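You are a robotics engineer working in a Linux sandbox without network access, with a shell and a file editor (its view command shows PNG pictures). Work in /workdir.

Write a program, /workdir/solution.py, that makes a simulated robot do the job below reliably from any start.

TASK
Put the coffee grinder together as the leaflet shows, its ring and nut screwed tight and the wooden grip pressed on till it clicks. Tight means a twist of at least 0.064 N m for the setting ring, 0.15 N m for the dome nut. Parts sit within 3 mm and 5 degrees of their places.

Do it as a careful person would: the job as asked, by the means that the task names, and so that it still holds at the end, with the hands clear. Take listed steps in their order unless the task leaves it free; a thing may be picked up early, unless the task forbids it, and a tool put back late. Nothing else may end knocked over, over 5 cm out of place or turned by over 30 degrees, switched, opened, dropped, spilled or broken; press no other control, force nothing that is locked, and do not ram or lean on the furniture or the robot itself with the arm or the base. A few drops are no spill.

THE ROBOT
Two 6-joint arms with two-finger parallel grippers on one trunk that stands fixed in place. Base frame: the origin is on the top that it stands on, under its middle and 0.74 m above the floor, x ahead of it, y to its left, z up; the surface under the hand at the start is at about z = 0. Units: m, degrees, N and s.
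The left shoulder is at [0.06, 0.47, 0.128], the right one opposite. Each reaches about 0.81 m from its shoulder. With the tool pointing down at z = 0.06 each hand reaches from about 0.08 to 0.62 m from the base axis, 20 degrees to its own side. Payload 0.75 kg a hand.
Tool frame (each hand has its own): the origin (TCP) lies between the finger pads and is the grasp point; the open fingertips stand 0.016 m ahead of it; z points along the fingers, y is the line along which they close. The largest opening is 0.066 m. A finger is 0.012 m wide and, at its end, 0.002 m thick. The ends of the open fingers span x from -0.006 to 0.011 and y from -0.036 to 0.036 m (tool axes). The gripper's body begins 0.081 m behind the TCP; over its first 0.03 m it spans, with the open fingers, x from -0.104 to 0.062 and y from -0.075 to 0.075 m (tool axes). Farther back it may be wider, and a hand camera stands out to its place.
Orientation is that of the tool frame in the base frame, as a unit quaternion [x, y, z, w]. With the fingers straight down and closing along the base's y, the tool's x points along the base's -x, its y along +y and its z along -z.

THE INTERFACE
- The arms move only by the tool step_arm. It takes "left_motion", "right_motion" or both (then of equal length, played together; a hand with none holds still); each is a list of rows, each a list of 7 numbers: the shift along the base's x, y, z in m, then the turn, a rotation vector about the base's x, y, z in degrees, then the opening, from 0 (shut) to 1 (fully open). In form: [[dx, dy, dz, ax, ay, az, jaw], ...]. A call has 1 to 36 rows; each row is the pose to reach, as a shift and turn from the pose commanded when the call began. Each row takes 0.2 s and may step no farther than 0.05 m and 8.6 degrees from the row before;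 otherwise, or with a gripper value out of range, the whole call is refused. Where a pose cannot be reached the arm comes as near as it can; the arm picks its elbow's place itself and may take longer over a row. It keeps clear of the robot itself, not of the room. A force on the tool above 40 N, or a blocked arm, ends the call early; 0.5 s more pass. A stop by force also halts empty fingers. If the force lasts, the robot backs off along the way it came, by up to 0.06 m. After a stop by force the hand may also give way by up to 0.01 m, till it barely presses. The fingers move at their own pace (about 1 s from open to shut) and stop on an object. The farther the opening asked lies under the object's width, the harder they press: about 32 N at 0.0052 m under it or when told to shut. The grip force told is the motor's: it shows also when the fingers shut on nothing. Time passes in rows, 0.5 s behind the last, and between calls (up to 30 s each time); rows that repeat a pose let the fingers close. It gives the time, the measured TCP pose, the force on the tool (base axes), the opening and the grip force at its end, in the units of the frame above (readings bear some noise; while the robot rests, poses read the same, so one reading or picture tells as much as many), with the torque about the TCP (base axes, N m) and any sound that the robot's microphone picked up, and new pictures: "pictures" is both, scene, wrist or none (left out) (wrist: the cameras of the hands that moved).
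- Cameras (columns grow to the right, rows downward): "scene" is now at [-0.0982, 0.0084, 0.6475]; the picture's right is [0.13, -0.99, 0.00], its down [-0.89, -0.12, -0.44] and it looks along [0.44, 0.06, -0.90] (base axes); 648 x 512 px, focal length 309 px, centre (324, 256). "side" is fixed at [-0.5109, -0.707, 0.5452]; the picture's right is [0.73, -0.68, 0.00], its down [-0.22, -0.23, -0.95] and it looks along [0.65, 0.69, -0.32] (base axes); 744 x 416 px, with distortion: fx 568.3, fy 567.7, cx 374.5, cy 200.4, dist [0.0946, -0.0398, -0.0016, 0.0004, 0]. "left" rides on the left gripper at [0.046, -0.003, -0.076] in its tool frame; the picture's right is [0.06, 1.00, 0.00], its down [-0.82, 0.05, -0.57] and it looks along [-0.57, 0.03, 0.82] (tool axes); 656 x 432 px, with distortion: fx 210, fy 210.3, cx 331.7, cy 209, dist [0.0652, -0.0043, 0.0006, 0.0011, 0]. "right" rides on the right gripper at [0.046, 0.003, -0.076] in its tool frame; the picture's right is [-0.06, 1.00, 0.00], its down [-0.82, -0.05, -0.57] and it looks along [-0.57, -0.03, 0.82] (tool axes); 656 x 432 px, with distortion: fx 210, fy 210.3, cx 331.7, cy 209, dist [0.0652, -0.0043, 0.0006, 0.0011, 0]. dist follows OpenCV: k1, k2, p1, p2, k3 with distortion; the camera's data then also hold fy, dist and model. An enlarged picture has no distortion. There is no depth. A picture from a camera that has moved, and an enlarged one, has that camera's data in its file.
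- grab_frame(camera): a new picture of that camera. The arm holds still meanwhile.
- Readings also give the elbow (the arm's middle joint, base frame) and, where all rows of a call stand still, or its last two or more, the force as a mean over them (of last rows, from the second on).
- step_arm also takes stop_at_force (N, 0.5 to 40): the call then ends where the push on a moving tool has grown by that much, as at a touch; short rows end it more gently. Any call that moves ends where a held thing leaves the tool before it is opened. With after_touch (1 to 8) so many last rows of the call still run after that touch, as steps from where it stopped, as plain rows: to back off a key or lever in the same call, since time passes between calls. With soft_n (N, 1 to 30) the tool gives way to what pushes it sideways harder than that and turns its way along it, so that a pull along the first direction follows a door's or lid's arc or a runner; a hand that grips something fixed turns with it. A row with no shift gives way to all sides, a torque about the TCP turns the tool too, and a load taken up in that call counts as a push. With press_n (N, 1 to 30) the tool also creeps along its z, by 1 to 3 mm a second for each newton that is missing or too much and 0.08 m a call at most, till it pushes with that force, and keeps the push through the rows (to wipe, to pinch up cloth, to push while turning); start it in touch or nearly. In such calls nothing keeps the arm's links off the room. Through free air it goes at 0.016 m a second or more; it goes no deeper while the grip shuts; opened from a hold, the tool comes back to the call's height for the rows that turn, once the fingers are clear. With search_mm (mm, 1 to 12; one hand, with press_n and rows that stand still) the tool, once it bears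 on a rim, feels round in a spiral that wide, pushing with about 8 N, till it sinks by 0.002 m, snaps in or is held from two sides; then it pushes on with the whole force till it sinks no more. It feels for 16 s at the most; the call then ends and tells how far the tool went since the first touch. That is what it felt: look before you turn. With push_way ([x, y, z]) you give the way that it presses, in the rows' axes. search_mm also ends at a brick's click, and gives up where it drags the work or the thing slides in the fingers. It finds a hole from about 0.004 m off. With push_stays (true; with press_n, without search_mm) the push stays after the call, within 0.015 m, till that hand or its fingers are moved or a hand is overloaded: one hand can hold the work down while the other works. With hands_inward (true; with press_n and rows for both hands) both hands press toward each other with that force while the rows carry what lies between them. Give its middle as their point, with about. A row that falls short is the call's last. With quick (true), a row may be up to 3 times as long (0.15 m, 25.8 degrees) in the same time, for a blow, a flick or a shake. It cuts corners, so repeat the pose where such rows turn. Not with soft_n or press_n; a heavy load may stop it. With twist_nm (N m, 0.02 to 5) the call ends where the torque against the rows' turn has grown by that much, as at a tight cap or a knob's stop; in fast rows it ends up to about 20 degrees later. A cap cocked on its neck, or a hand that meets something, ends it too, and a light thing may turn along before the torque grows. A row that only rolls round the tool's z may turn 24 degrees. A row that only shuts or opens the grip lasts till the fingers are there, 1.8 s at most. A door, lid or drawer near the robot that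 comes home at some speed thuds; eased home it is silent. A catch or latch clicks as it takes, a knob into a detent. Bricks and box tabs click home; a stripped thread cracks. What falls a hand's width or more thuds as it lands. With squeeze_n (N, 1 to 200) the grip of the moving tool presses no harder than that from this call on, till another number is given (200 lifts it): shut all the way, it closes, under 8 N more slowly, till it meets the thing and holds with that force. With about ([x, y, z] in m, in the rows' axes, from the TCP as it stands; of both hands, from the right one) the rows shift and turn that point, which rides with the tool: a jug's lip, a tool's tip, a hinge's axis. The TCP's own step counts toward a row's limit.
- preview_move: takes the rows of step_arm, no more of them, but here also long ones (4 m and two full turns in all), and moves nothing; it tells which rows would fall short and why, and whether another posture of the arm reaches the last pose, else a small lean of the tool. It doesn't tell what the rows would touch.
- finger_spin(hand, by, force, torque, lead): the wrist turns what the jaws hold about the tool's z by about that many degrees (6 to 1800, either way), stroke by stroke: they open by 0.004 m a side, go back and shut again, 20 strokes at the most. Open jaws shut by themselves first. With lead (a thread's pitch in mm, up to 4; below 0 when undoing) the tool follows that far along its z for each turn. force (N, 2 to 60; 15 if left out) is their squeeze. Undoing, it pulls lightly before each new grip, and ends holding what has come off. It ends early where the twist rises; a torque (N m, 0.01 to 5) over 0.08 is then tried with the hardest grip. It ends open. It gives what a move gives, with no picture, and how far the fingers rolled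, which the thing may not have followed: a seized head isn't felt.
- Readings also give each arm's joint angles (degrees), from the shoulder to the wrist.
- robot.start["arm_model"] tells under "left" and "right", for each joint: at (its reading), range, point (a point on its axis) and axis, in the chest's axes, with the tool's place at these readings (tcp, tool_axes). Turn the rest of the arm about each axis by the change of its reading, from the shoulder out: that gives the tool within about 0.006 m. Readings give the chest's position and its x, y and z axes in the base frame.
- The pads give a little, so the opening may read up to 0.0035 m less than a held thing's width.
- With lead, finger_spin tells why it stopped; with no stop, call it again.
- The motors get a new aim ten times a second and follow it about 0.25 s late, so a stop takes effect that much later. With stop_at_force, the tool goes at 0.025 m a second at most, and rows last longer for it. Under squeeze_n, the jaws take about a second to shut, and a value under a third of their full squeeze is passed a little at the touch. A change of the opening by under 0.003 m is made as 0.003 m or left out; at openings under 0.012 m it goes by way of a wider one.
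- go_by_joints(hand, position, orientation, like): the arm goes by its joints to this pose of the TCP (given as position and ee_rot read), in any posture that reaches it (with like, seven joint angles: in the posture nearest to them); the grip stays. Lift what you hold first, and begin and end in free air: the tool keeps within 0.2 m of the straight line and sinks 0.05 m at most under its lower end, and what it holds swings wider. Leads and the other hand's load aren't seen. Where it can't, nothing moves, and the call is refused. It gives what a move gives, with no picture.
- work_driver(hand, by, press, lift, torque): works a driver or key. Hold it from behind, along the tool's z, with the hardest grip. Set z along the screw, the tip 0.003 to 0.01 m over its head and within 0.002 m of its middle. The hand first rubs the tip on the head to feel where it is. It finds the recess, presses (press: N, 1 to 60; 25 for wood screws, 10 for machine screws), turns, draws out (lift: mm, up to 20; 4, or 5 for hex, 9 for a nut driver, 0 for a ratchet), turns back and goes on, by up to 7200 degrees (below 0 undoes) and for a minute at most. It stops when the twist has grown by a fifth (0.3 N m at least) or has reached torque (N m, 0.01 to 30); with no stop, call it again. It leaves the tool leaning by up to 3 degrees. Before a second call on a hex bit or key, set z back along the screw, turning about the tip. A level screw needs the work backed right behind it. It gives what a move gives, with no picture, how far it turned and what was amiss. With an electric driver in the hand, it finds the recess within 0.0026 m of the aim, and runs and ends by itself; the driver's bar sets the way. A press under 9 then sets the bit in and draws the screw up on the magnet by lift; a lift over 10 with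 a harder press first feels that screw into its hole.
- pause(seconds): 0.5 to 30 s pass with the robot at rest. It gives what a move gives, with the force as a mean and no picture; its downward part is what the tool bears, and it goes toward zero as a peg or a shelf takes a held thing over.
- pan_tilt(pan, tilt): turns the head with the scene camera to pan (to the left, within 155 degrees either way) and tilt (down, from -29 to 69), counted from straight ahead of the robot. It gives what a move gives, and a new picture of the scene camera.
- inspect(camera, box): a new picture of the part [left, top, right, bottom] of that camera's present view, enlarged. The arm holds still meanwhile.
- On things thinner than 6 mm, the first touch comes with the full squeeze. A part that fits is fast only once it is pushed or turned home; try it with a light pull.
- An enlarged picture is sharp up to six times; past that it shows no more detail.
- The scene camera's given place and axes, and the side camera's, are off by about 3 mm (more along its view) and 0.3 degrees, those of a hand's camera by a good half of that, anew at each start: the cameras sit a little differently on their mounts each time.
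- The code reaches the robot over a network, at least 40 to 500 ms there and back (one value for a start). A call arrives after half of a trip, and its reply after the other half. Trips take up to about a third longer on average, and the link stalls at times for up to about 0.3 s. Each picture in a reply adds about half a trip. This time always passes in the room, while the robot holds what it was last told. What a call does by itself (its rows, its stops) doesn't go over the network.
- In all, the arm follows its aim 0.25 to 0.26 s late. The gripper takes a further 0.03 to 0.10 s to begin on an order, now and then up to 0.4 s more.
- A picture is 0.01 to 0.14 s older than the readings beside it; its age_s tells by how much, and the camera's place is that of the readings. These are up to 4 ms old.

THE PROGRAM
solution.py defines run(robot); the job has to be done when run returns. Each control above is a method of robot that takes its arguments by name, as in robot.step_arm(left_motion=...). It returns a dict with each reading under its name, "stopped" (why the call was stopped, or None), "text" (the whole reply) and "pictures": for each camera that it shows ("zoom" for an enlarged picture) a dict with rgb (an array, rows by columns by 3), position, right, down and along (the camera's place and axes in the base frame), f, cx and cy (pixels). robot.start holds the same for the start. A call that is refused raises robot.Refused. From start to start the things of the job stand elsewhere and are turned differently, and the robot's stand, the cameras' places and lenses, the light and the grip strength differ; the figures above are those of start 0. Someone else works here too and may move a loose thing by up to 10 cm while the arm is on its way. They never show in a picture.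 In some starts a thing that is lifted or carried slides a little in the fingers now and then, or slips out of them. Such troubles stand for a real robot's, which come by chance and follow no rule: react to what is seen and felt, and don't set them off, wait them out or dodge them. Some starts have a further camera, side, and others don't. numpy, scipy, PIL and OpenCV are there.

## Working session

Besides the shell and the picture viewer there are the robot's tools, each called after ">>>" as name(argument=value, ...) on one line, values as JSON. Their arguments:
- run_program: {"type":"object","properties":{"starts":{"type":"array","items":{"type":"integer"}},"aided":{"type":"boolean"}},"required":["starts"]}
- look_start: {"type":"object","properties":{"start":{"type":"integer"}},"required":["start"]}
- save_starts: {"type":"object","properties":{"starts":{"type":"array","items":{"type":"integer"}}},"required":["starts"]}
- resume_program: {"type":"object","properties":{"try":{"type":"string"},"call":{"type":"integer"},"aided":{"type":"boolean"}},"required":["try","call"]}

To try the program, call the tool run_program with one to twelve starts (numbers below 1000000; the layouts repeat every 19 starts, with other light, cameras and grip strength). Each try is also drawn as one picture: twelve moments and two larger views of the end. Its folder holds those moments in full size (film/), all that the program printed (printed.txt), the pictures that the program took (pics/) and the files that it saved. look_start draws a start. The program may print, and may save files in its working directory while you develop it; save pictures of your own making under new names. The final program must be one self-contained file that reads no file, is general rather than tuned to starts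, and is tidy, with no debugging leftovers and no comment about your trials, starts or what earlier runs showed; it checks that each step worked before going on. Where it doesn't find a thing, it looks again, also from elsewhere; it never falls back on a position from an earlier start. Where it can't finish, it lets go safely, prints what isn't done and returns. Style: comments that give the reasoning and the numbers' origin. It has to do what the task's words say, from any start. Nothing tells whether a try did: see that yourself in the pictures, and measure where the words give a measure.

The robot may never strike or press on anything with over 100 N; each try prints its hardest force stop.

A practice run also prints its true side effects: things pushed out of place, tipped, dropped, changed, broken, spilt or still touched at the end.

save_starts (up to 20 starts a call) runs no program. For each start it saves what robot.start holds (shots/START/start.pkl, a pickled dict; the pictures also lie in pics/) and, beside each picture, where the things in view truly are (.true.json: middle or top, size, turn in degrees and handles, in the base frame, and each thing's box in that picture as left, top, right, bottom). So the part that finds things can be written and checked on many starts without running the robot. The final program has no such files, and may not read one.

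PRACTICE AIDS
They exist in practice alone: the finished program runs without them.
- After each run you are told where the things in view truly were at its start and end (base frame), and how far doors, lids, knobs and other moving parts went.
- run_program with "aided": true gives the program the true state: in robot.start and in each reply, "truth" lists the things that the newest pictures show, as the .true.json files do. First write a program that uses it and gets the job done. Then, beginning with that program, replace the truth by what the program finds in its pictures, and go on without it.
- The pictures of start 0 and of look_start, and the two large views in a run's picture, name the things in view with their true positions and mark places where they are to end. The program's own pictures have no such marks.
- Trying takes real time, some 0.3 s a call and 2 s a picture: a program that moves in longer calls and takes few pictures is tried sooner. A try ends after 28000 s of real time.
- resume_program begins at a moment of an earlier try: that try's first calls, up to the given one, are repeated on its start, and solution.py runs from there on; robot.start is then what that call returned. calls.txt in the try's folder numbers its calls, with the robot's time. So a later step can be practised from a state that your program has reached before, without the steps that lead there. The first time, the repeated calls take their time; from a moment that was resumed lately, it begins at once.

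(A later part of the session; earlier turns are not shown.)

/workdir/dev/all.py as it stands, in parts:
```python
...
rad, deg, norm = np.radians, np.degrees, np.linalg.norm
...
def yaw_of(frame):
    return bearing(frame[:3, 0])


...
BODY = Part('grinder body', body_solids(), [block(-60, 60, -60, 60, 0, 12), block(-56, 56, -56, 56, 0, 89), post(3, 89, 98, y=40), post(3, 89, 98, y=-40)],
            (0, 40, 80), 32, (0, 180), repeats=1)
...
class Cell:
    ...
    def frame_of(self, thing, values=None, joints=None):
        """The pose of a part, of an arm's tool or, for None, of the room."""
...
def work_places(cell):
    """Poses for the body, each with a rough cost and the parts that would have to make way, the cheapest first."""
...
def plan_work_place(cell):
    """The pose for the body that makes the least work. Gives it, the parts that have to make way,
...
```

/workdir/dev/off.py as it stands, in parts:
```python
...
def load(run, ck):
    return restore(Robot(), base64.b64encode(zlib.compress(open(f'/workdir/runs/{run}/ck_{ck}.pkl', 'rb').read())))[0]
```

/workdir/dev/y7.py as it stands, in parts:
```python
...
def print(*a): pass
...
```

```bash
cd /workdir/dev; cat src/70_hands.py; cat src/60_cell.py
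```

```text
# ---------------------------------------------------------------------------------------------
# Taking and leaving
# ---------------------------------------------------------------------------------------------

SPARE, LOOSE = 0.016, 0.010  # how much wider than a part the fingers open to take it, and to let it go
LEANS = (0, 15, -15, 30, -30, 45)
YAWS = rad(np.arange(0, 360, 30))
KEEP_OUT = 0.105  # a hand needs this much room from the grinder's axis to take something off the table


def backed(frame, distance):
    return shifted(frame, -distance * frame[:3, 2])


def burden(cell, arm, frames, opening, without=()):
    """How awkward it is for the hand to be at these poses: near things, or near the end of a joint's
    range. Infinite where it can't be. Only the fingertips may come right down to the table."""
    path = []
    for frame in frames:
        path.append(arm.joints_for(frame))
        if np.any((path[-1] < LOWEST) | (path[-1] > HIGHEST)):
            return np.inf
    balls = np.array([arm.balls(q, min(opening, WIDEST)) for q in path])
    if np.min(balls[..., 2] - 1.25 * balls[..., 3]) < -MM:
        return np.inf
    room = cell.distance(balls, (TABLE, *cell.arms, *without))
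    spare = np.minimum(path - LOWEST, HIGHEST - path) / rad([5, 10, 25, 10, 12, 40])
    strain = np.sum(np.maximum(1 - spare, 0) ** 2, axis=1).max() + 0.05 * abs(path[0][5])
    return strain + np.mean(np.maximum(1 - room / 0.012, 0) ** 2) * 4 if room.min() > MM else np.inf


def is_handy(frame, slope=0.3):
    """Whether the hand points down within 60 degrees, with its fingers closing about level."""
    return frame[2, 2] < -0.49 and abs(frame[2, 1]) < slope


def dip(lean):
    """A leaning fingertip has one corner lower."""
    return max(6.1 * np.sin(lean), -4 * np.sin(lean)) * MM


def grasps(part, edges=False):
    """Ways to take a part, the plainest first: a cost, the tool's pose on the part as the fingers shut,
    and its pose afterwards. A hand that is tipped to one side pulls the part straight between its pads."""
    options = []
    for hold, tip in [(part.holds[0], tip) for tip in rad([0, 9, -9])] + [(hold, 0) for hold in part.edges * edges]:
        for lean, facing in itertools.product(rad(LEANS[:-1] if part is SHAFT else LEANS), hold.facings):
            held = hand_at(hold.point + UP * dip(lean), facing, lean)
            cost = abs(lean) / rad(30) + 2.5 * bool(tip) + 2 * (hold is not part.holds[0])
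            options.append((cost, held @ pose(GRIP_POINT, rx(tip)) @ pose(-GRIP_POINT), held))
    return sorted(options, key=lambda option: option[0])


def fallen_grasps(part, frame):
    """The same for a part that has fallen over. The hand comes from its top end or from its foot. Square to
    its axis the fingers reach 3 mm deeper, or they would have it by their very tips; the hopper has no room for that.
    The shaft is taken where it balances, since its cone would swing it round between the pads."""
    options = []
    for lean in rad(np.arange(-180, 180, 7.5)):
        point, _, facings = part.holds[int(np.cos(lean) < 0 or part is SHAFT)]
        point = np.r_[point[:2], max(point[2], 3 * MM + dip(lean))]
        if len(facings) > 8:
            facings = rad(ALL_ROUND) + bearing(frame[2])
        for facing in facings if part is not HOPPER or abs(np.cos(lean)) > 0.49 else ():
            held = backed(hand_at(point, facing, lean), -3 * MM * np.sin(lean) ** 4)
            tool = frame @ held
            if is_handy(tool, 0.6):
                options.append(((np.pi - lean_of(tool)) / rad(45) + 8 * abs(tool[2, 1]), held, held))
    return sorted(options, key=lambda option: option[0])


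def way_out(frame, part, grasp):
    """The direction in which an open hand leaves a part, and how far the part reaches beyond the
    fingertips that way. It goes up from a part that stands, and back along its fingers from a fallen one."""
    out = UP if is_upright(frame) else -(frame @ grasp)[:3, 2]
    return out, max(np.max((apply(frame, part.hull) - apply(frame @ grasp, GRIP_POINT)) @ out), 0.01)


def best_way(cell, part, goals, without=(), limit=np.inf, edges=False):
    """The easiest way to take a part and bring it to one of the goals, which are lists of its poses.
    Gives the arm, the grasp's two poses and the goal's key, or None."""
    frame, known = cell.frame_of(part), {}
    least, best = limit, None
    for (cost, grasp, held), arm in itertools.product(grasps(part, edges) if is_upright(frame) else fallen_grasps(part, frame), cell.arms):
        if cost >= least:
            break
        keys = [key for key, goal in goals.items() if is_handy(goal[0] @ held)]
        out, above = way_out(frame, part, grasp)
        picks = [shifted(frame @ grasp, shift) for shift in (out * 0.002, out * 0.015, out * (above + 0.03), UP * 0.03)]
        cost += 1.5 * sum(failure[:2] == (part, arm) and norm(rotvec(failure[2].T @ grasp[:3, :3])) < rad(25) for failure in cell.failed)
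        cost += burden(cell, arm, picks, part.width_at(grasp) + SPARE, (part, *without)) if keys else np.inf
        for key in keys:
            if cost >= least:
                break
            puts = [each @ held for each in goals[key]]
            same = (arm, *np.round(puts[0].ravel(), 3))  # a round part comes to the same pose in many ways
            if same not in known:
                known[same] = burden(cell, arm, puts, part.width_at(grasp) + LOOSE, (part, *without)) + 4 * abs(puts[0][2, 1])
            if cost + known[same] < least:
                least, best = cost + known[same], (arm, (grasp, held), key)
    return best


def make_way(cell, *busy):
    for arm in cell.arms:
        if arm not in busy:
            arm.park()


def close_on(cell, arm, part, grasp, held):
    """Comes down on a part, looking twice on the way, and shuts the fingers."""
    def aim(up):
        return shifted(cell.frame_of(part) @ grasp, out * up)

    def is_there(doubt):
        cell.belief.loosen(part, spread([doubt, doubt, 0], [0, 0, doubt * (1.3 if part is BODY else 4.5)]), part.shape.middle)
        return cell.look(arm, part, least=min(0.4, part.shows - 0.1))

    width, (out, above) = part.width_at(grasp), way_out(cell.frame_of(part), part, grasp)
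    make_way(cell, arm)
    cell.failed.append((part, arm, grasp[:3, :3]))  # should the part be needed again, another grasp is tried first
    arm.travel(aim(above + 0.03), width + SPARE)
    for up, doubts in ((above + 0.008, [1.5]), (2 * MM, [0, 2])):  # the first fit may have caught a shadow
        if not any(is_there(doubt) for doubt in doubts):
            cell.lose(part)
            raise Trouble(f'the {part} is not where it was')
        if not arm.line(aim(up), speed=0.06):
            raise Trouble(f'the {arm} met something over the {part}')
    arm.settle(aim(0), 1.5 * MM, height=1.2 * MM)
    cell.handled.add(part)
    arm.grip(0)
    if abs(arm.width() - width + 1.5 * MM) > 5 * MM:
        arm.grip(width + SPARE)
        arm.line(aim(above + 0.03))
        cell.lose(part)
        raise Trouble(f'the fingers missed the {part}')
    cell.hand_over(part, arm, spread([1, 1, 0.7], [2, 2, 4]))
    cell.belief.loosen(part, spread(0, [deg(norm(gap(grasp, held)[3:])), 0, 0]), part.hold)
    cell.presume(part, inv(held), [9, 0.4, 9], [1.5, 9, 9])  # the fingers centre what they take


def see_load(cell, arm):
    """Sees how the part lies in the hand. It may have slid, swung between the pads and rolled about its own axis."""
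    part = arm.load
    for shift, turn in ((1.3, [0.7, 2.5, 1.5]), (3, [1, 7, 6])):
        frame = cell.belief.values[part]
        cell.belief.loosen(part, spread([shift, 0.2, shift], turn) + spread(0, [0, 0, 4], frame), apply(inv(frame), GRIP_POINT))
        if cell.look(arm, part, least=0.4):
            return True
    return False


def lift_clear(cell, arm):
    """Lifts the load off any peg, socket or shaft that it is on."""
    frame = cell.frame_of(arm.load)
    on_grinder = norm((frame - cell.frame_of(BODY))[:2, 3]) < 0.1 and frame[2, 3] > 0.05
    arm.line(shifted(arm.tool(), UP * max(grinder_top(cell) + 0.01 - frame[2, 3] if on_grinder else 0.032, 0)), speed=0.05, free=not on_grinder)


def take(cell, arm, part, grasp):
    """Takes a part and lifts it. One that has slid far meanwhile is put straight back."""
    close_on(cell, arm, part, *grasp)
    start, width = arm.tool(), arm.width()
    lift_clear(cell, arm)
    if arm.width() < width - 3 * MM or not see_load(cell, arm):
        lower(cell, arm, lambda up: shifted(start, UP * up), 0)
        let_go(cell, arm, None, apply(cell.frame_of(part), part.hull)[:, 2].max() + 0.025)
        cell.lose(part)
        raise Trouble(f'the {part} has slid in the fingers')


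def grinder_top(cell):
    return max(cell.frame_of(part)[2, 3] + part.height for part in (BODY, *cell.mounted()))


def lower(cell, arm, aim, floor):
    """Lowers the load in short strides till it bears on something. The arm is soft, so a stride
    presses with a few newtons only; in free air it trails by up to 4 mm and reads up to 4 N.
    aim(up) is the tool's pose with the load that high over its place. Gives the height reached."""
    def height():
        return (arm.tool() @ cell.belief.values[arm.load] - aim(0) @ cell.belief.values[arm.load])[2, 3]

    up = height()
    while up > floor:
        up = max(up - 0.005, floor)
        arm.line(aim(up), speed=0.03, free=False)
        if height() - up > 0.005 or height() - up > 0.002 and arm.bears() > 6.5:
            break
    return height()


def let_go(cell, arm, carrier, clear):
    """Opens the fingers and lifts their tips to a height."""
    part = arm.load
    cell.hand_over(part, carrier, spread([0.7, 0.7, 1], 1.5))
    arm.grip(arm.width() + LOOSE)
    if not is_upright(cell.frame_of(part)):
        arm.line(backed(arm.tool(), 0.025), speed=0.05)
    arm.line(shifted(arm.tool(), UP * max(clear - apply(arm.tool(), GRIP_POINT)[2], 0.02)), speed=0.07)


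def footprint(blocks, frame=np.eye(4)):
    """Blocks as upright rods that fill them: x, y, the top's height and the radius."""
    rods = []
    for x, y, z, a, b, h, r in blocks:
        grid = [np.linspace(r - half, half - r, int((half - r) / 0.008) + 1 + (half > r)) for half in (a, b)]
        rods += [(x + u, y + v, z + h, r) for u, v in itertools.product(*grid)]
    rods = np.array(rods)
    return np.column_stack([apply(frame, rods[:, :3]), rods[:, 3]])


def footprints(cell):
    """Those of all that stands on the table, with the robot and the clutter under the key None."""
    loose = [part for part in cell.things() if cell.carriers[part] is None]
    return {None: footprint(np.r_[ROBOT_BLOCKS, cell.clutter])} | {part: footprint(part.blocks, cell.frame_of(part)) for part in loose}


def free_spots(cell, part, bodies=()):
    """Places on the table with room around the part, clear of the grinder's poses, the handiest first."""
    rods = np.concatenate([rods for thing, rods in footprints(cell).items() if thing is not part])
    radius = norm(((part.hull - part.shape.middle) @ cell.frame_of(part)[:3, :3].T)[:, :2], axis=1).max()
    spots = []
    for x, y in itertools.product(np.arange(0.08, 0.5, 0.02), np.arange(-0.3, 0.56, 0.02)):
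        room = np.min(np.hypot(rods[:, 0] - x, rods[:, 1] - y) - rods[:, 3] - 0.3 * rods[:, 2]) - radius
        apart = min(norm(body[:2, 3] - (x, y)) for body in (cell.frame_of(BODY), *bodies)) - radius
        near, far = sorted(norm(arm.shoulder[:2] - (x, y)) for arm in cell.arms)
        if room > 0.004 and apart > KEEP_OUT and 0.2 < near < 0.55:
            tight = max(0.04 - room, 0) * 6 + max(0.015 - room, 0) * 30 + max(KEEP_OUT + 0.02 - apart, 0) * 10
            spots.append((tight + max(far - 0.56, 0) + norm(cell.frame_of(part)[:2, 3] - (x, y)) / 2, x, y))
    return [np.array([x, y, 0]) for _, x, y in sorted(spots)]


def set_down(cell, arm, frame):
    """Puts the load on the table, or the shaft, which can't stand by itself, into its socket."""
    part = arm.load
    deep = 0.02 * (part is SHAFT and is_upright(frame))

    def aim(up):
        return shifted(cell.frame_of(BOARD) @ on_board if deep else frame, UP * up) @ inv(cell.belief.values[part])

    on_board = inv(cell.frame_of(BOARD)) @ frame if deep else None
    arm.travel(aim(deep + 0.03))
    see_load(cell, arm)
    if deep:
        cell.look(arm, BOARD)
    arm.line(aim(deep + 0.008), speed=0.06)
    if deep:
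        arm.settle(aim(deep + 0.008), MM, cell.belief.values[part][:3, 3])
    if lower(cell, arm, aim, -3 * MM) > 0.012:
        raise Trouble(f'the {part} does not come down')
    let_go(cell, arm, None, apply(frame, part.hull)[:, 2].max() + 0.025)
    now = cell.frame_of(part)
    if is_upright(frame):
        cell.presume(part, pose((*now[:2, 3], frame[2, 3]), rz(yaw_of(now))), [9, 9, 0.3], [0.2, 0.2, 9])
    else:  # it may roll
        cell.belief.loosen(part, spread([4, 4, 1], [4, 4, 8]) + spread(0, [0, 0, 15], now), part.shape.middle)
    if not cell.look(arm, part, least=0.4 if is_upright(frame) else part.shows):
        cell.lose(part)
        raise Trouble(f'the {part} did not stay where it was put')


def resting(part, spot, axes):
    """The pose of a part that rests with its middle over a spot."""
    return pose(spot - axes @ part.shape.middle * (1, 1, 0) - UP * np.min(part.shape.corners @ axes[2]), axes)


def on_table(part, spot, yaws=YAWS, tilt=0):
    """Goals for setting a part down. Their keys are the yaw and, for a part that isn't on its foot,
    how it is rolled. It mustn't be propped up by a tab."""
    heights = {roll: resting(part, spot, ry(tilt) @ rz(roll))[2, 3] for roll in (rad(ALL_ROUND) if tilt else [0])}
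    rolls = [roll for roll, height in heights.items() if height < min(heights.values()) + MM]
    return {(yaw, roll): [shifted(resting(part, spot, rz(yaw) @ ry(tilt) @ rz(roll)), UP * up) for up in (0.002, 0.03)]
            for yaw in yaws for roll in rolls}


def carry(cell, part, places, way):
    arm, grasp, key = way
    take(cell, arm, part, grasp)
    set_down(cell, arm, shifted(places[key][0], -UP * 0.002))


def could_bring(cell, part, frame, goals, limit=4):
    with cell.supposing(part, frame):
        return best_way(cell, part, goals, limit=limit) is not None


def move_aside(cell, part, goals, bodies=()):
    """Stands a part on a free spot from which it can be brought to one of the goals. If the body is yet
    to be slid, that spot is clear of the given poses, and any such spot does at a pinch."""
    spots = free_spots(cell, part, bodies)
    for choosy, spot in itertools.product((True, False)[:1 + bool(bodies)], spots[:30] + spots[30::3] + spots[31::3]):
        if not best_way(cell, part, on_table(part, spot), edges=True):
            continue
        yaws = YAWS
        if choosy:
            with cell.supposing(BODY, bodies[-1] if bodies else cell.frame_of(BODY)):
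                good = [yaw for yaw in (YAWS if part.repeats else YAWS[:1]) if could_bring(cell, part, resting(part, spot, rz(yaw)), goals)]
< truncated lines 298-314 >
...l, part, places[way[2]][0], further, 5):
                return carry(cell, part, places, way)
            places = {key: place for key, place in places.items() if key[0] != way[2][0]}
    raise Trouble(f'neither hand can stand the {part} up')


def fetch(cell, part, goals):
    """Takes a part so that it can be brought to one of the goals, by way of the table if need be.
    Gives the arm and the goal's key."""
    for arm in cell.arms:
        if arm.load is part:
            back = inv(cell.belief.values[part])
            return arm, min(goals, key=lambda key: burden(cell, arm, [each @ back for each in goals[key]], arm.width() + LOOSE, (part,)))
    for _ in range(3):
        way = best_way(cell, part, goals)
        if way:
            take(cell, way[0], part, way[1])
            return way[0], way[2]
        (move_aside if is_upright(cell.frame_of(part)) else turn_up)(cell, part, goals)
    raise Trouble(f'neither hand can bring the {part} to its place')
# ---------------------------------------------------------------------------------------------
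# The table, and looking at it
# ---------------------------------------------------------------------------------------------

# The robot's own bulk: the head's mast, which leans back, and the foot of each arm.
ROBOT_BLOCKS = np.array([post(54, 0, 35), post(40, 35, 80), post(26, 80, 200, x=-15), post(28, 200, 330, x=-45)]
                        + [b for y in (470, -470) for b in (post(100, 0, 20, 60, y), post(72, 20, 175, 60, y), block(-140, 0, y - 55, y + 55, 0, 75))])
# The robot's guard keeps a hand farther from the arms' feet than their bulk does (mapped with preview_move).
GUARDED = np.array([b for y in (470, -470) for b in (post(120, 0, 60, 60, y), post(104, 60, 93, 60, y))])
TABLE = 'table'


def block_distance(points, blocks):
    """From points to the nearest of the blocks; negative inside."""
    beyond = np.abs(points[..., None, :] - blocks[:, :3]) - blocks[:, 3:6]
    flat = beyond[..., :2] + blocks[:, 6:]
    flat = norm(np.maximum(flat, 0), axis=-1) + np.minimum(flat.max(axis=-1), 0) - blocks[:, 6]
    return (np.hypot(np.maximum(flat, 0), np.maximum(beyond[..., 2], 0)) + np.minimum(np.maximum(flat, beyond[..., 2]), 0)).min(axis=-1)


class Cell:
    """The robot with what it knows of its table."""

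    def __init__(self, robot):
        self.robot, self.readings, self.belief = robot, robot.start, Belief()
        self.belief.put('scene camera', np.eye(4), spread([2, 2, 4], 0.3))
        self.lenses = {name: {key: value for key, value in data.items() if key != 'rgb'} | {'size': np.array(data['rgb'].shape[1::-1])}
                       for name, data in robot.start['pictures'].items()}
        self.head = Picture(robot.start['pictures']['scene']).pose
        self.left, self.right = self.arms = Arm(self, 'left'), Arm(self, 'right')
        self.carriers = {}  # for each part that has been found: the arm or part that its pose is counted from, or None
        self.lost = {*PARTS, BOARD}
        self.upset = {}  # for each part that went astray, and so may have fallen over: its last pose
        self.handled = set()
        self.clutter = np.zeros((0, 7))
        self.failed = []  # grasps that went wrong, as (part, arm, the tool's axes on the part)
        self.snaps, self.fresh = 0, True

    def call(self, name, **arguments):
        reply = getattr(self.robot, name)(**arguments)
        self.snaps += 'snap' in reply['text']
        self.fresh = 'left_position' in reply
        if self.fresh:
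            self.readings = reply
        return reply

    # Where things are

    def frame_of(self, thing, values=None, joints=None):
        """The pose of a part, of an arm's tool or, for None, of the room."""
        values = self.belief.values if values is None else values
        if thing is None:
            return np.eye(4)
        if thing in self.arms:
            return thing.tool((joints or {}).get(thing), values)
        return self.frame_of(self.carriers[thing], values, joints) @ values[thing]

    def note(self, part, frame, doubt):
        self.carriers[part] = None
        self.lost.discard(part)
        self.belief.put(part, frame, 0)
        self.belief.loosen(part, doubt, part.shape.middle)

    def lose(self, part):
        self.hand_over(part, None, spread(3, 3))
        self.lost.add(part)
        self.upset[part] = self.frame_of(part)

    def things(self):
        return [part for part, carrier in self.carriers.items() if part not in self.lost and carrier not in self.lost]

    def mounted(self):
        return [part for part in PARTS if self.carriers.get(part) is BODY]

    def hand_over(self, part, carrier, doubt):
        """From now on the part rides with the carrier. The doubt, in the room's axes, is what the change adds."""
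        joints = {arm: arm.joints() for arm in self.arms}
        self.belief.derive(part, lambda values: inv(self.frame_of(carrier, values, joints)) @ self.frame_of(part, values, joints))
        self.carriers[part] = carrier
        both = np.kron(np.eye(2), self.frame_of(carrier)[:3, :3])
        self.belief.loosen(part, both.T @ doubt @ both, part.hold)
        for arm in self.arms:
            arm.load = next((held for held, by in self.carriers.items() if by is arm), None)

    def presume(self, part, frame, shift, turn):
        """Takes in that the part is near a pose on its carrier, within so many mm (where it is held) and degrees."""
        self.belief.learn(lambda values: values[part] @ pose(part.hold), frame @ pose(part.hold), np.linalg.inv(spread(shift, turn)))

    @contextlib.contextmanager
    def supposing(self, part, frame):
        """For planning as if a loose part stood elsewhere."""
        real = self.belief.values
        self.belief.values = {**real, part: frame}
        try:
            yield
        finally:
            self.belief.values = real

    def distance(self, balls, without):
        """For each set of balls the least distance to the table, the things on it and the robot."""
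        points, radii = balls[..., :3], balls[..., 3]
        low, high = points.min(axis=(0, 1)) - 0.08, points.max(axis=(0, 1)) + 0.08
        near = np.all((self.clutter[:, :3] + self.clutter[:, 3:6] > low) & (self.clutter[:, :3] - self.clutter[:, 3:6] < high), axis=1)
        least = block_distance(points, np.r_[ROBOT_BLOCKS, GUARDED, self.clutter[near]])
        if TABLE not in without:
            least = np.minimum(least, points[..., 2])
        for part in self.things():
            frame, carrier = self.frame_of(part), self.carriers[part]
            middle = apply(frame, part.shape.middle)
            if part not in without and not (carrier in self.arms and carrier in without) and norm(middle - np.clip(middle, low, high)) < part.shape.reach:
                least = np.minimum(least, block_distance(apply(inv(frame), points), part.blocks))
        for other in self.arms:
            if other not in without:
                theirs = other.balls(other.joints(), other.width())
                theirs = theirs[np.all((theirs[:, :3] > low) & (theirs[:, :3] < high), axis=1)][::-1][:120]
                if len(theirs):
                    least = np.minimum(least, (norm(points[..., None, :] - theirs[:, :3], axis=-1) - theirs[:, 3]).min(axis=-1))
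        return (least - radii).min(axis=-1)

    # Looking

    def eye(self, arm, picture=None):
        """A camera's true pose as a function of the belief's values: the head's, or that on an arm."""
        if arm is None:
            given = picture.pose if picture else self.head
            return lambda values: given @ values['scene camera']
        q = self.joints_at(arm, picture)[arm]
        return lambda values: arm.tool(q, values) @ values[arm.name + ' camera']

    def joints_at(self, arm, picture):
        """Both arms' joints when a picture was taken. A hand's camera tells its arm's pose more finely than the readings do."""
        joints = {each: each.joints() for each in self.arms}
        if arm and picture:
            joints[arm] = arm.solve(nudged(picture.pose @ inv(arm.mount), np.median(arm.picture_offsets, axis=0)))
        return joints

    def picture(self, arm, points=None, margin=0.0):
        """A picture, enlarged to the given points of the room if there are any. None if they are out of view."""
        name = arm.name if arm else 'scene'
        fresh = self.fresh
        if points is None:
            data = self.call('grab_frame', camera=name)['pictures'][name]
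        else:
            lens, seen = self.lenses[name], apply(inv(self.eye(arm)(self.belief.values)), points)
            if seen[:, 2].min() < 0.01:
                return None
            flat = seen[:, :2] / seen[:, 2:]
            flat = flat * (1 + lens.get('dist', [0])[0] * np.sum(flat ** 2, axis=1, keepdims=True))
            pixels = flat * lens['f'] + (lens['cx'], lens['cy'])
            spare = margin * lens['f'] / seen[:, 2].mean() + 2
            low, high = np.maximum(pixels.min(axis=0) - spare, 0), np.minimum(pixels.max(axis=0) + spare, lens['size'])
            if np.any(high - low < 6):
                return None
            half = lens['size'] / 2 * max(1 / 6, np.max((high - low) / lens['size']))
            middle = np.clip((low + high) / 2, half, lens['size'] - half)
            data = self.call('inspect', camera=name, box=np.round(np.r_[middle - half, middle + half]).astype(int).tolist())['pictures']['zoom']
        picture = Picture(data)
        if arm and fresh:
            arm.picture_offsets.append(gap(picture.pose @ inv(arm.mount), arm.reading()))
        return picture

    def in_front(self, part, eye, joints):
        """What may hide the part, with its pose in the camera's frame."""
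        back, others = inv(eye), []
        things = [(other.shape, self.frame_of(other, None, joints)) for other in self.things() if other is not part]
        things += [(fingers(round(arm.width(), 4)), self.frame_of(arm, None, joints)) for arm in self.arms]
        middle = apply(back @ self.frame_of(part, None, joints), part.shape.middle)
        for shape, frame in things:
            theirs = apply(back @ frame, shape.middle)
            along = np.clip(theirs @ unit(middle), 0, norm(middle) + part.shape.reach)
            if norm(theirs - along * unit(middle)) < shape.reach + part.shape.reach * along / norm(middle):
                others.append((shape, back @ frame))
        return others

    def fit(self, arm, picture, part, least=0.45):
        """Fits a part in a picture, as far from its expected pose as the doubt allows. Gives the share of
        its outline that was found and the fitted pose, and learns from the fit if the share is at least as given."""
        eye, joints = self.eye(arm, picture), self.joints_at(arm, picture)

        def view(values):
            return inv(eye(values)) @ self.frame_of(part, values, joints)

        expected, doubt = self.belief.expect(view)
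        # At more pixels a millimetre than this it shows more than is known of the shape, such as the knurls.
        if picture.f[0] / norm(apply(expected, part.shape.middle)) > (3.5 if part in (NUT, RING) else 7) / MM:
            picture = picture.shrunk(2)
        slop = spread(0.03, 0.03) if self.carriers[part] is arm else spread(0.2, 0.1)
        doubt = doubt + slop
        others = self.in_front(part, eye(self.belief.values), joints)
        ray, axis = unit(expected[:3, 3]), expected[:3, 2]
        depth = np.sqrt(ray @ doubt[:3, :3] @ ray)
        aside = np.sqrt(max(np.trace(doubt[:3, :3]) - depth ** 2, 0) / 2)
        turn = np.sqrt(axis @ doubt[3:, 3:] @ axis)
        tilt = np.sqrt(max(np.trace(doubt[3:, 3:]) - turn ** 2, 0) / 2)
        slack = np.clip(3 * (aside + max(tilt, turn * bool(part.repeats)) * part.shape.reach), 0.7 * MM, 1.2 * MM + 0.05 * part.shape.reach)
        starts = [expected]
        if aside > 0.4 * MM:
            depths = steps_within(2.5 * depth, 0.05 * norm(expected[:3, 3]))
            turns = steps_within(min(2.5 * turn, np.pi / part.repeats), min(rad(12), 3 * MM / norm(part.shape.size[:2] / 2))) if part.repeats else [0]
            guesses = [shifted(expected @ pose(axes=rz(angle)), ray * further) for further in depths for angle in turns]
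            starts += [frame for _, frame in search(picture, part.shape, guesses, 3.5 * aside + MM, others)]
        fits = []
        for start in starts:
            frame, score, told = refine([picture], part.shape, start, expected, doubt, others, slack)
            step = gap(expected, frame)
            surprise = step @ np.linalg.solve(doubt, step)
            fits.append((score - max(surprise - 12, 0) / 100, frame, told, np.linalg.solve(doubt, step), surprise))
        score, frame, told, pull, surprise = max(fits, key=lambda item: item[0])
        self.last_fit = (arm, picture, part, frame, expected, others, score, surprise, aside)
        if score >= least:
            self.belief.learn(view, frame, told, pull, slop)
        return score, eye(self.belief.values) @ frame

    def look(self, arm, part, least=0.45):
        """Takes an enlarged picture of a part and fits it there. Tells whether it was seen."""
        _, doubt = self.belief.expect(lambda values: inv(self.eye(arm)(values)) @ self.frame_of(part, values))
        picture = self.picture(arm, apply(self.frame_of(part), part.hull), 3 * np.sqrt(np.linalg.eigvalsh(doubt[:3, :3])[-1]) + 3 * MM)
        return picture is not None and self.fit(arm, picture, part, least)[0] >= least

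    def in_sight(self, arm, picture, part):
        """How many points of a part's outline a picture should show, and what share of the outline that is."""
        eye = self.eye(arm, picture)(self.belief.values)
        outline = Outline(picture, part.shape, inv(eye) @ self.frame_of(part), self.in_front(part, eye, None), most=10 ** 6)
        return len(outline.points), len(outline.points) / max(outline.whole, 1)

    def learn_mount(self, arm):
        """The fingers show where a hand's camera sits."""
        shape = fingers(arm.width(), 45)
        picture = self.picture(arm, apply(arm.tool(), shape.corners[shape.corners[:, 2] > 0]), 0.012)

        def view(values):
            return inv(values[arm.name + ' camera'])

        expected, doubt = self.belief.expect(view)
        starts = [expected] + [frame for _, frame in search(picture, shape, [expected], 6 * MM)]
        frame, score, told = max((refine([picture], shape, start, expected, doubt, slack=3 * MM) for start in starts), key=lambda fit: fit[1])
        self.last_fit = (arm, picture, Part('fingers', [slab(0, 1, 0, 1, 0, 1)], []), frame, expected, (), score, 0, 0)
        self.last_fit[2].shape = shape
        if score > 0.5:
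            self.belief.learn(view, frame, told, np.linalg.solve(doubt, gap(expected, frame)), spread(0.2, 0.05))


def steps_within(limit, step):
    count = int(limit / step + 0.5)
    return np.arange(-count, count + 1) * step
```

```bash
cd /workdir/dev; cat off.py lq.sh; ls ../runs/035_start137 | head -30; grep -n "" ../runs/035_start137/log.txt | sed -n 1,60p | cut -c1-220
```

```text
# offline: load source + hooks, restore a checkpoint
import sys, glob, base64, zlib, os
src = '\n\n'.join(open(f).read() for f in sorted(glob.glob('/workdir/dev/src/*.py')))
exec(compile(src, 'all.py', 'exec')); open('/workdir/dev/all.py', 'w').write(src)
os.makedirs('/tmp/off', exist_ok=True); os.chdir('/tmp/off')
exec(open('/workdir/dev/hooks.py').read())
class Robot:
    class Refused(Exception): pass
def load(run, ck):
    return restore(Robot(), base64.b64encode(zlib.compress(open(f'/workdir/runs/{run}/ck_{ck}.pkl', 'rb').read())))[0]
#!/bin/bash
# lq.sh RUN 'from' [lines]  : brief log without moves
awk -v p="$2" 'index($0,p){f=1} f' /workdir/runs/$1/log.txt | grep -v "  move \|checkpoint\|-- back_off\|-- put_down\|-- survey\|-- look_closely\|-- accept\|fit scene .* 0\.[6-9].* chi [0-9] sd [0-2]" | cut -c1-${W:-150} | head -${3:-40}
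calls.txt
ck_01.pkl
ck_02.pkl
f0001_1_l_fingers.jpg
f0002_2_r_fingers.jpg
f0011_3_s_body.jpg
f0011_4_s_body.jpg
f0011_5_s_body.jpg
f0011_6_s_body.jpg
f0011_7_s_body.jpg
f0011_8_s_body.jpg
f0012_9_s_body.jpg
f0013_0_s_board.jpg
f0013_1_s_board.jpg
f0013_2_s_board.jpg
f0014_3_s_board.jpg
f0015_4_s_hopper.jpg
f0015_5_s_hopper.jpg
f0015_6_s_hopper.jpg
f0016_7_s_hopper.jpg
f0017_0_s_drawer.jpg
f0017_8_s_drawer.jpg
f0017_9_s_drawer.jpg
f0018_1_s_drawer.jpg
f0019_2_s_shaft.jpg
f0020_3_s_shaft.jpg
f0021_4_s_washer.jpg
f0022_5_s_washer.jpg
f0023_6_s_crank.jpg
f0023_7_s_crank.jpg
1:[1|0]   fit left fingers 0.96 chi 0 sd 0.0 d [-0.8 -0.1 -2.9] [ 0.  -0.1  0. ] f0001_1_l_fingers.jpg
2:[2|0]   fit right fingers 0.98 chi 0 sd 0.0 d [-0.5 -1.4  3. ] [ 0.  0. -0.] f0002_2_r_fingers.jpg
3:[2|0] ===== survey
4:[2|0] -- survey
5:[5|7]   move l n=20 at [232.7 676.2 298. ] miss [-0.8 -0.6  0.1] [ 0.1  0.  -0.2] F [0.1, 0.3, 0.7] w 66.0
6:[8|14]   move r n=20 at [ 232.6 -677.   298.7] miss [-0.8 -0.2  0.8] [0.1 0.2 0.2] F [-1.2, 0.4, -1.4] w 66.0
7:[11|15]   fit scene grinder body 0.90 chi 0 sd 5.4 d [0.4 1.2 0.9] [ 0.   0.  -0.2] f0011_3_s_body.jpg
8:[11|15]   fit scene grinder body 0.90 chi 0 sd 5.4 d [0.4 1.3 0.7] [ 0.   0.  -0.2] f0011_4_s_body.jpg
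9:[11|15]   fit scene grinder body 0.88 chi 1 sd 5.4 d [ 0.4 -0.2  1.9] [0.1 1.4 2. ] f0011_5_s_body.jpg
10:[11|15]   fit scene grinder body 0.89 chi 1 sd 5.4 d [ 0.4 -0.3  2. ] [0.1 1.4 2. ] f0011_6_s_body.jpg
11:[11|15]   fit scene grinder body 0.79 chi 1 sd 5.4 d [0.4 1.1 1.3] [ 0.1 -0.6 -1.1] f0011_7_s_body.jpg
12:[11|15]   fit scene grinder body 0.79 chi 1 sd 5.4 d [0.4 1.1 1.3] [ 0.1 -0.5 -1.1] f0011_8_s_body.jpg
13:[11|15] -- accept
14:[11|15]    accept grinder body 0.9 232 tilt 0
15:[12|15]   fit scene grinder body 0.91 chi 0 sd 5.4 d [0.3 1.2 0.7] [ 0.   0.  -0.2] f0012_9_s_body.jpg
16:[12|15] grinder body: believed [368.7 139.7  -0. ] yaw -81.8 lean 0.1 | true(12) [366. 140.   0.] yaw -82.0 tilt 0 top 0.098
17:[13|15]   fit scene parts board 0.77 chi 1 sd 3.6 d [-2.1  2.3 -1.2] [0.1 0.4 0.5] f0013_0_s_board.jpg
18:[13|15]   fit scene parts board 0.78 chi 1 sd 3.6 d [ 2.2 -2.4  1.5] [0.1 0.4 0.5] f0013_1_s_board.jpg
19:[13|15]   fit scene parts board 0.79 chi 6 sd 3.6 d [ 6.3 -6.2  3.7] [0.1 0.5 0.5] f0013_2_s_board.jpg
20:[13|15] -- accept
21:[13|15]    accept parts board 0.79 79 tilt 0
22:[14|15]   fit scene parts board 0.78 chi 6 sd 3.6 d [ 6.1 -6.3  3.2] [0.  0.5 0.5] f0014_3_s_board.jpg
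23:[14|15] parts board: believed [ 301.5 -182.4    0. ] yaw -115.7 lean 0.0 | true(6) [ 304. -182.    0.] yaw -115.0 tilt 0 top 0.029
24:[15|15]   fit scene copper hopper 0.81 chi 0 sd 3.4 d [ 0.4  0.5 -0.7] [-0.1 -0.7 -1.1] f0015_4_s_hopper.jpg
25:[15|15]   fit scene copper hopper 0.81 chi 1 sd 3.4 d [ 0.4  0.5 -0.7] [-0.   3.5  5.7] f0015_5_s_hopper.jpg
26:[15|15]   fit scene copper hopper 0.81 chi 9 sd 3.4 d [ 0.4  0.5 -0.7] [ -0.1  -9.2 -14.7] f0015_6_s_hopper.jpg
27:[15|15] -- accept
28:[15|15]    accept copper hopper 0.81 145 tilt 0
29:[16|15]   fit scene copper hopper 0.79 chi 0 sd 3.4 d [ 0.4  0.5 -0.7] [-0.  -0.7 -1.1] f0016_7_s_hopper.jpg
30:[16|15] copper hopper: believed [416.4 360.5   0. ] yaw 33.7 lean 0.0 | true(16) [415. 359.   0.] yaw -146.0 tilt 0 top 0.06
31:[17|15]   fit scene grounds drawer 0.85 chi 0 sd 3.1 d [ 0.5 -0.1  0.1] [ 0.  -1.4 -2.1] f0017_8_s_drawer.jpg
32:[17|15]   fit scene grounds drawer 0.85 chi 1 sd 3.1 d [-1.5 -0.1 -0. ] [0.  2.3 3.8] f0017_9_s_drawer.jpg
33:[17|15]   fit scene grounds drawer 0.62 chi 0 sd 3.1 d [ 0.5 -0.  -0.4] [ 0.1 -0.6 -0.8] f0017_0_s_drawer.jpg
34:[17|15] -- accept
35:[17|15]    accept grounds drawer 0.85 142 tilt 0
36:[18|15]   fit scene grounds drawer 0.85 chi 0 sd 3.1 d [ 0.5 -0.1  0.1] [ 0.  -1.3 -2.1] f0018_1_s_drawer.jpg
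37:[18|15] grounds drawer: believed [238.2 355.6  -0. ] yaw 107.2 lean 0.0 | true(18) [238. 354.   0.] yaw 108.0 tilt 0 top 0.04
38:[19|15]   fit scene burr shaft 0.82 chi 0 sd 2.2 d [ 0.3 -0.3 -0. ] [-0.2 -1.5 -2.1] f0019_2_s_shaft.jpg
39:[19|15] -- accept
40:[19|15]    accept burr shaft 1.02 44 tilt 0
41:[20|15]   fit scene burr shaft 0.81 chi 0 sd 2.2 d [ 0.4 -0.4  0. ] [-0.1 -0.2 -0.1] f0020_3_s_shaft.jpg
42:[20|15] burr shaft: believed [ 363.2 -239.6    8. ] yaw -115.5 lean 0.2 | true(20) [ 366. -239.    8.] yaw -115.0 tilt 0 top 0.142
43:[21|15]   fit scene star washer 0.63 chi 0 sd 1.7 d [ 0.1 -0.2  0.1] [ 0.1 -0.2 -0.4] f0021_4_s_washer.jpg
44:[21|15] -- accept
45:[21|15]    accept star washer 0.83 11 tilt 0
46:[22|15]   fit scene star washer 0.64 chi 0 sd 1.7 d [ 0.1 -0.2  0.1] [ 0.1 -0.2 -0.4] f0022_5_s_washer.jpg
47:[22|15] star washer: believed [ 332.7 -163.8   18. ] yaw -115.2 lean 0.1 | true(22) [ 335. -164.   18.] yaw -115.0 tilt 0 top 0.022
48:[23|15]   fit scene crank 0.90 chi 1 sd 4.3 d [ 1.  -1.6  0.9] [ 0.  -0.1 -0.1] f0023_6_s_crank.jpg
49:[23|15]   fit scene crank 0.90 chi 2 sd 4.3 d [-0.5 -3.   1.8] [ 0.  -1.3 -2. ] f0023_7_s_crank.jpg
50:[23|15]   fit scene crank 0.90 chi 2 sd 4.3 d [ 4.1 -2.9  1.7] [0.1 3.1 5. ] f0023_8_s_crank.jpg
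51:[23|15] -- accept
52:[23|15]    accept crank 0.9 89 tilt 0
53:[24|15]   fit scene crank 0.85 chi 1 sd 4.3 d [ 1.  -1.6  0.9] [ 0.  -0.1 -0.1] f0024_9_s_crank.jpg
54:[24|15] crank: believed [253.3  14.9   0. ] yaw -169.4 lean 0.0 | true(24) [255.1  14.    0. ] yaw -169.0 tilt 0 top 0.025
55:[25|15]   fit scene ring burr 0.85 chi 1 sd 2.9 d [-0.1  0.1 -0.4] [-0.   2.7  4.4] f0025_0_s_burr.jpg
56:[25|15]   fit scene ring burr 0.85 chi 4 sd 2.9 d [-0.1  0.1 -0.4] [ 0.   6.6 10.5] f0025_1_s_burr.jpg
57:[25|15]   fit scene ring burr 0.80 chi 0 sd 2.9 d [-0.2  0.2 -0.3] [-0.   0.4  0.6] f0025_2_s_burr.jpg
58:[25|15] -- accept
59:[25|15]    accept ring burr 0.85 69 tilt 0
60:[26|15]   fit scene ring burr 0.84 chi 1 sd 2.9 d [-0.1  0.2 -0.4] [-0.   2.7  4.3] f0026_3_s_burr.jpg
```

```bash
cd /workdir/dev; grep -n "drag_body\|grinder body: believed\|Trouble\|=====\|move_aside" ../runs/035_start137/log.txt | cut -c1-200 | head -50
cat > t137.py <<'E'
exec(open('/workdir/dev/off.py').read())
cell = load('035_start137','02')
start = cell.frame_of(BODY)
print(start[:3,3], deg(yaw_of(start)))
wp = work_places(cell)
for c,e,b in wp[:6]: print(round(c,2), np.round(e[:3,3]*1000), round(deg(yaw_of(e))), [str(x) for x in b])
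print([ (i, c, b) for i,(c,e,b) in enumerate(wp) if np.allclose(e,start)])
print(sorted(norm((start[:3,3]-a.shoulder)[:2]) for a in cell.arms))
r = plan_work_place(cell)
print(np.round(r[0][:3,3]*1000), deg(yaw_of(r[0])), r[1], r[2])
E
python3 t137.py
```

```text
3:[2|0] ===== survey
16:[12|15] grinder body: believed [368.7 139.7  -0. ] yaw -81.8 lean 0.1 | true(12) [366. 140.   0.] yaw -82.0 tilt 0 top 0.098
112:[59|74] ===== prepare
116:[59|74] ===== drawer in
118:[60|74] grinder body: believed [365.  141.   -0.1] yaw -81.9 lean 0.0 | true(60) [366. 140.   0.] yaw -82.0 tilt 0 top 0.098
121:[60|74] -- move_aside crank
149:[81|143] -- move_aside spacer
176:[99|199] -- drag_body left hand
185:[107|227] grinder body: believed [365.6 141.1   0.1] yaw -81.9 lean 0.1 | true(107) [366. 140.   0.] yaw -82.0 tilt 0 top 0.098
194:[116|238] grinder body: believed [316.7 110.5  -0.1] yaw -21.9 lean 0.0 | true(116) [318. 109.   0.] yaw -22.0 tilt 0 top 0.098
197:[116|238] -- drag_body left hand
205:[122|255] grinder body: believed [316.  109.8   0.1] yaw -21.9 lean 0.2 | true(122) [318. 109.   0.] yaw -22.0 tilt 0 top 0.098
212:[129|264] grinder body: believed [316.5 110.8  -0. ] yaw -21.9 lean 0.0 | true(129) [318. 109.   0.] yaw -22.0 tilt 0 top 0.098
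215:[129|264] -- drag_body left hand
226:[138|286] grinder body: believed [316.2 110.1   0.1] yaw -21.9 lean 0.1 | true(138) [318. 109.   0.] yaw -22.0 tilt 0 top 0.098
233:[145|293] grinder body: believed [316.4 110.7  -0.1] yaw -21.9 lean 0.0 | true(145) [318. 109.   0.] yaw -22.0 tilt 0 top 0.098
236:[145|293] -- drag_body left hand
245:[152|312] grinder body: believed [316. 110.  -0.] yaw -21.9 lean 0.1 | true(152) [318. 109.   0.] yaw -22.0 tilt 0 top 0.098
252:[159|320] grinder body: believed [316.5 110.7  -0. ] yaw -21.8 lean 0.0 | true(159) [318. 110.   0.] yaw -22.0 tilt 0 top 0.098
255:[159|320] -- drag_body left hand
264:[166|338] grinder body: believed [316.1 110.1   0. ] yaw -21.9 lean 0.1 | true(166) [318. 110.   0.] yaw -22.0 tilt 0 top 0.098
271:[173|346] grinder body: believed [316.2 110.5   0. ] yaw -21.8 lean 0.0 | true(173) [318. 110.   0.] yaw -22.0 tilt 0 top 0.098
274:[173|346] -- drag_body left hand
282:[179|363] grinder body: believed [316.4 110.3   0.1] yaw -21.9 lean 0.0 | true(179) [318. 110.   0.] yaw -22.0 tilt 0 top 0.098
289:[186|371] grinder body: believed [316.5 110.7   0. ] yaw -21.8 lean 0.0 | true(186) [318. 110.   0.] yaw -22.0 tilt 0 top 0.098
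292:[186|371] -- drag_body left hand
301:[193|390] grinder body: believed [316.3 110.3   0. ] yaw -21.8 lean 0.0 | true(193) [318. 110.   0.] yaw -22.0 tilt 0 top 0.098
308:[200|398] grinder body: believed [316.5 110.9  -0.1] yaw -21.8 lean 0.0 | true(200) [318. 110.   0.] yaw -22.0 tilt 0 top 0.098
311:[200|398] -- drag_body left hand
321:[208|417] grinder body: believed [316.6 110.1  -0. ] yaw -21.9 lean 0.0 | true(208) [318. 110.   0.] yaw -22.0 tilt 0 top 0.098
328:[215|425] grinder body: believed [316.5 110.8  -0.1] yaw -21.8 lean 0.0 | true(215) [318. 110.   0.] yaw -21.0 tilt 0 top 0.098
331:[215|425] -- drag_body left hand
340:[222|443] grinder body: believed [316.2 110.2   0.1] yaw -21.8 lean 0.1 | true(222) [318. 110.   0.] yaw -21.0 tilt 0 top 0.098
347:[229|451] grinder body: believed [316.4 111.   -0.1] yaw -21.8 lean 0.0 | true(229) [318. 110.   0.] yaw -21.0 tilt 0 top 0.098
350:[229|451] -- drag_body left hand
359:[236|469] grinder body: believed [316.2 110.2   0.1] yaw -21.8 lean 0.2 | true(236) [318. 110.   0.] yaw -21.0 tilt 0 top 0.098
366:[243|477] grinder body: believed [316.6 110.8  -0. ] yaw -21.7 lean 0.0 | true(243) [318. 110.   0.] yaw -21.0 tilt 0 top 0.098
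385:[261|486] grinder body: believed [316.5 110.7  -0. ] yaw -21.7 lean 0.0 | true(261) [318. 110.   0.] yaw -21.0 tilt 0 top 0.098
388:[261|486] -- drag_body left hand
396:[268|514] grinder body: believed [316.4 110.3   0. ] yaw -21.7 lean 0.0 | true(268) [318. 110.   0.] yaw -21.0 tilt 0 top 0.098
403:[275|521] grinder body: believed [316.4 110.8   0. ] yaw -21.7 lean 0.0 | true(275) [318. 110.   0.] yaw -21.0 tilt 0 top 0.098
406:[275|521] -- drag_body left hand
416:[283|542] grinder body: believed [316.3 110.5  -0.1] yaw -21.7 lean 0.0 | true(283) [318. 110.   0.] yaw -21.0 tilt 0 top 0.098
423:[290|550] grinder body: believed [316.2 110.8  -0. ] yaw -21.7 lean 0.0 | true(290) [318. 110.   0.] yaw -21.0 tilt 0 top 0.098
426:[290|550] -- drag_body left hand
435:[297|570] grinder body: believed [316.5 110.6   0. ] yaw -21.7 lean 0.0 | true(297) [318. 110.   0.] yaw -21.0 tilt 0 top 0.098
442:[304|578] grinder body: believed [316.2 110.7  -0. ] yaw -21.6 lean 0.0 | true(304) [318. 110.   0.] yaw -21.0 tilt 0 top 0.098
445:[304|578] -- drag_body left hand
454:[311|596] grinder body: believed [316.4 110.5  -0. ] yaw -21.7 lean 0.1 | true(311) [318. 110.   0.] yaw -21.0 tilt 0 top 0.098
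461:[318|604] grinder body: believed [316.2 111.3  -0.1] yaw -21.6 lean 0.0 | true(318) [318. 110.   0.] yaw -21.0 tilt 0 top 0.098
[ 0.36  0.14 -0.  ] -81.87783324695532
5.1 [335. 130.  -0.] -142 []
5.1 [335. 130.  -0.] -22 []
5.28 [335. 130.  -0.] -162 []
5.28 [335. 130.  -0.] -2 []
5.45 [335. 130.  -0.] 178 []
5.58 [315. 150.  -0.] -142 []
[(107, np.float64(7.430829798245787), {setting ring, spacer})]
[np.float64(0.44857018494069895), np.float64(0.6829248939473735)]
[295. -30.  -0.] 58.12216675304468 {crank} left hand
```

```bash
cd /workdir/dev; sed -n 116,197p ../runs/035_start137/log.txt | grep "believed\|--" | cut -c1-200; grep "believed" ../runs/035_start137/log.txt | sed -n 1,16p | cut -c1-140
```

```text
[59|74] -- tell_front
[60|74] grinder body: believed [365.  141.   -0.1] yaw -81.9 lean 0.0 | true(60) [366. 140.   0.] yaw -82.0 tilt 0 top 0.098
[60|74] -- plan_work_place
[60|74] -- move_aside crank
[60|74] -- close_on left hand crank
[70|128] crank: believed [253.5  15.3  -0.2] yaw -169.4 lean 0.0 | true(70) [255.1  14.    0. ] yaw -169.0 tilt 0 top 0.025
[70|128] -- lift_clear left hand
[72|130] -- set_down left hand
[75|136] -- lower left hand
[81|143] -- plan_work_place
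[81|143] -- move_aside spacer
[81|143] -- close_on left hand spacer
[88|182] spacer: believed [219.7  72.3  -0.1] yaw 1.9 lean 0.1 | true(88) [221.  71.   0.] yaw 38.0 tilt 0 top 0.013
[88|182] -- lift_clear left hand
[90|184] -- set_down left hand
[93|192] -- lower left hand
[99|199] -- plan_work_place
[99|199] -- drag_body left hand
[99|199] -- close_on left hand grinder body
[107|227] grinder body: believed [365.6 141.1   0.1] yaw -81.9 lean 0.1 | true(107) [366. 140.   0.] yaw -82.0 tilt 0 top 0.098
[116|238] grinder body: believed [316.7 110.5  -0.1] yaw -21.9 lean 0.0 | true(116) [318. 109.   0.] yaw -22.0 tilt 0 top 0.098
[116|238] -- plan_work_place
[116|238] -- drag_body left hand
[12|15] grinder body: believed [368.7 139.7  -0. ] yaw -81.8 lean 0.1 | true(12) [366. 140.   0.] yaw -82.0 tilt 0 top 0.098
[14|15] parts board: believed [ 301.5 -182.4    0. ] yaw -115.7 lean 0.0 | true(6) [ 304. -182.    0.] yaw -115.0 tilt 0 top 0.029
[16|15] copper hopper: believed [416.4 360.5   0. ] yaw 33.7 lean 0.0 | true(16) [415. 359.   0.] yaw -146.0 tilt 0 top 0.06
[18|15] grounds drawer: believed [238.2 355.6  -0. ] yaw 107.2 lean 0.0 | true(18) [238. 354.   0.] yaw 108.0 tilt 0 top 0.04
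[20|15] burr shaft: believed [ 363.2 -239.6    8. ] yaw -115.5 lean 0.2 | true(20) [ 366. -239.    8.] yaw -115.0 tilt 0 top 0.142
[22|15] star washer: believed [ 332.7 -163.8   18. ] yaw -115.2 lean 0.1 | true(22) [ 335. -164.   18.] yaw -115.0 tilt 0 top 0.022
[24|15] crank: believed [253.3  14.9   0. ] yaw -169.4 lean 0.0 | true(24) [255.1  14.    0. ] yaw -169.0 tilt 0 top 0.025
[26|15] ring burr: believed [235.  468.5   0. ] yaw 167.3 lean 0.0 | true(26) [234. 466.   0.] yaw 167.0 tilt 0 top 0.024
[28|15] wooden grip: believed [475.6 -50.6  -0. ] yaw 0.1 lean 0.0 | true(28) [476. -50.   0.] yaw 4.0 tilt 0 top 0.036
[31|15] dome nut: believed [473.1  55.7   0.1] yaw 1.9 lean 0.0 | true(31) [474.  56.   0.] yaw -1.0 tilt 0 top 0.019
[33|15] setting ring: believed [190.7 173.7   0. ] yaw 0.1 lean 0.0 | true(33) [191. 172.   0.] yaw 123.0 tilt 0 top 0.013
[35|15] spacer: believed [219.1  72.1   0. ] yaw -0.1 lean 0.0 | true(35) [221.  71.   0.] yaw 37.0 tilt 0 top 0.013
[37|15] spring: believed [412.4  34.7   0.1] yaw 1.9 lean 0.0 | true(37) [414.  34.   0.] yaw 124.0 tilt 0 top 0.024
[60|74] grinder body: believed [365.  141.   -0.1] yaw -81.9 lean 0.0 | true(60) [366. 140.   0.] yaw -82.0 tilt 0 top 0.098
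[70|128] crank: believed [253.5  15.3  -0.2] yaw -169.4 lean 0.0 | true(70) [255.1  14.    0. ] yaw -169.0 tilt 0 top 0.025
[88|182] spacer: believed [219.7  72.3  -0.1] yaw 1.9 lean 0.1 | true(88) [221.  71.   0.] yaw 38.0 tilt 0 top 0.013
```

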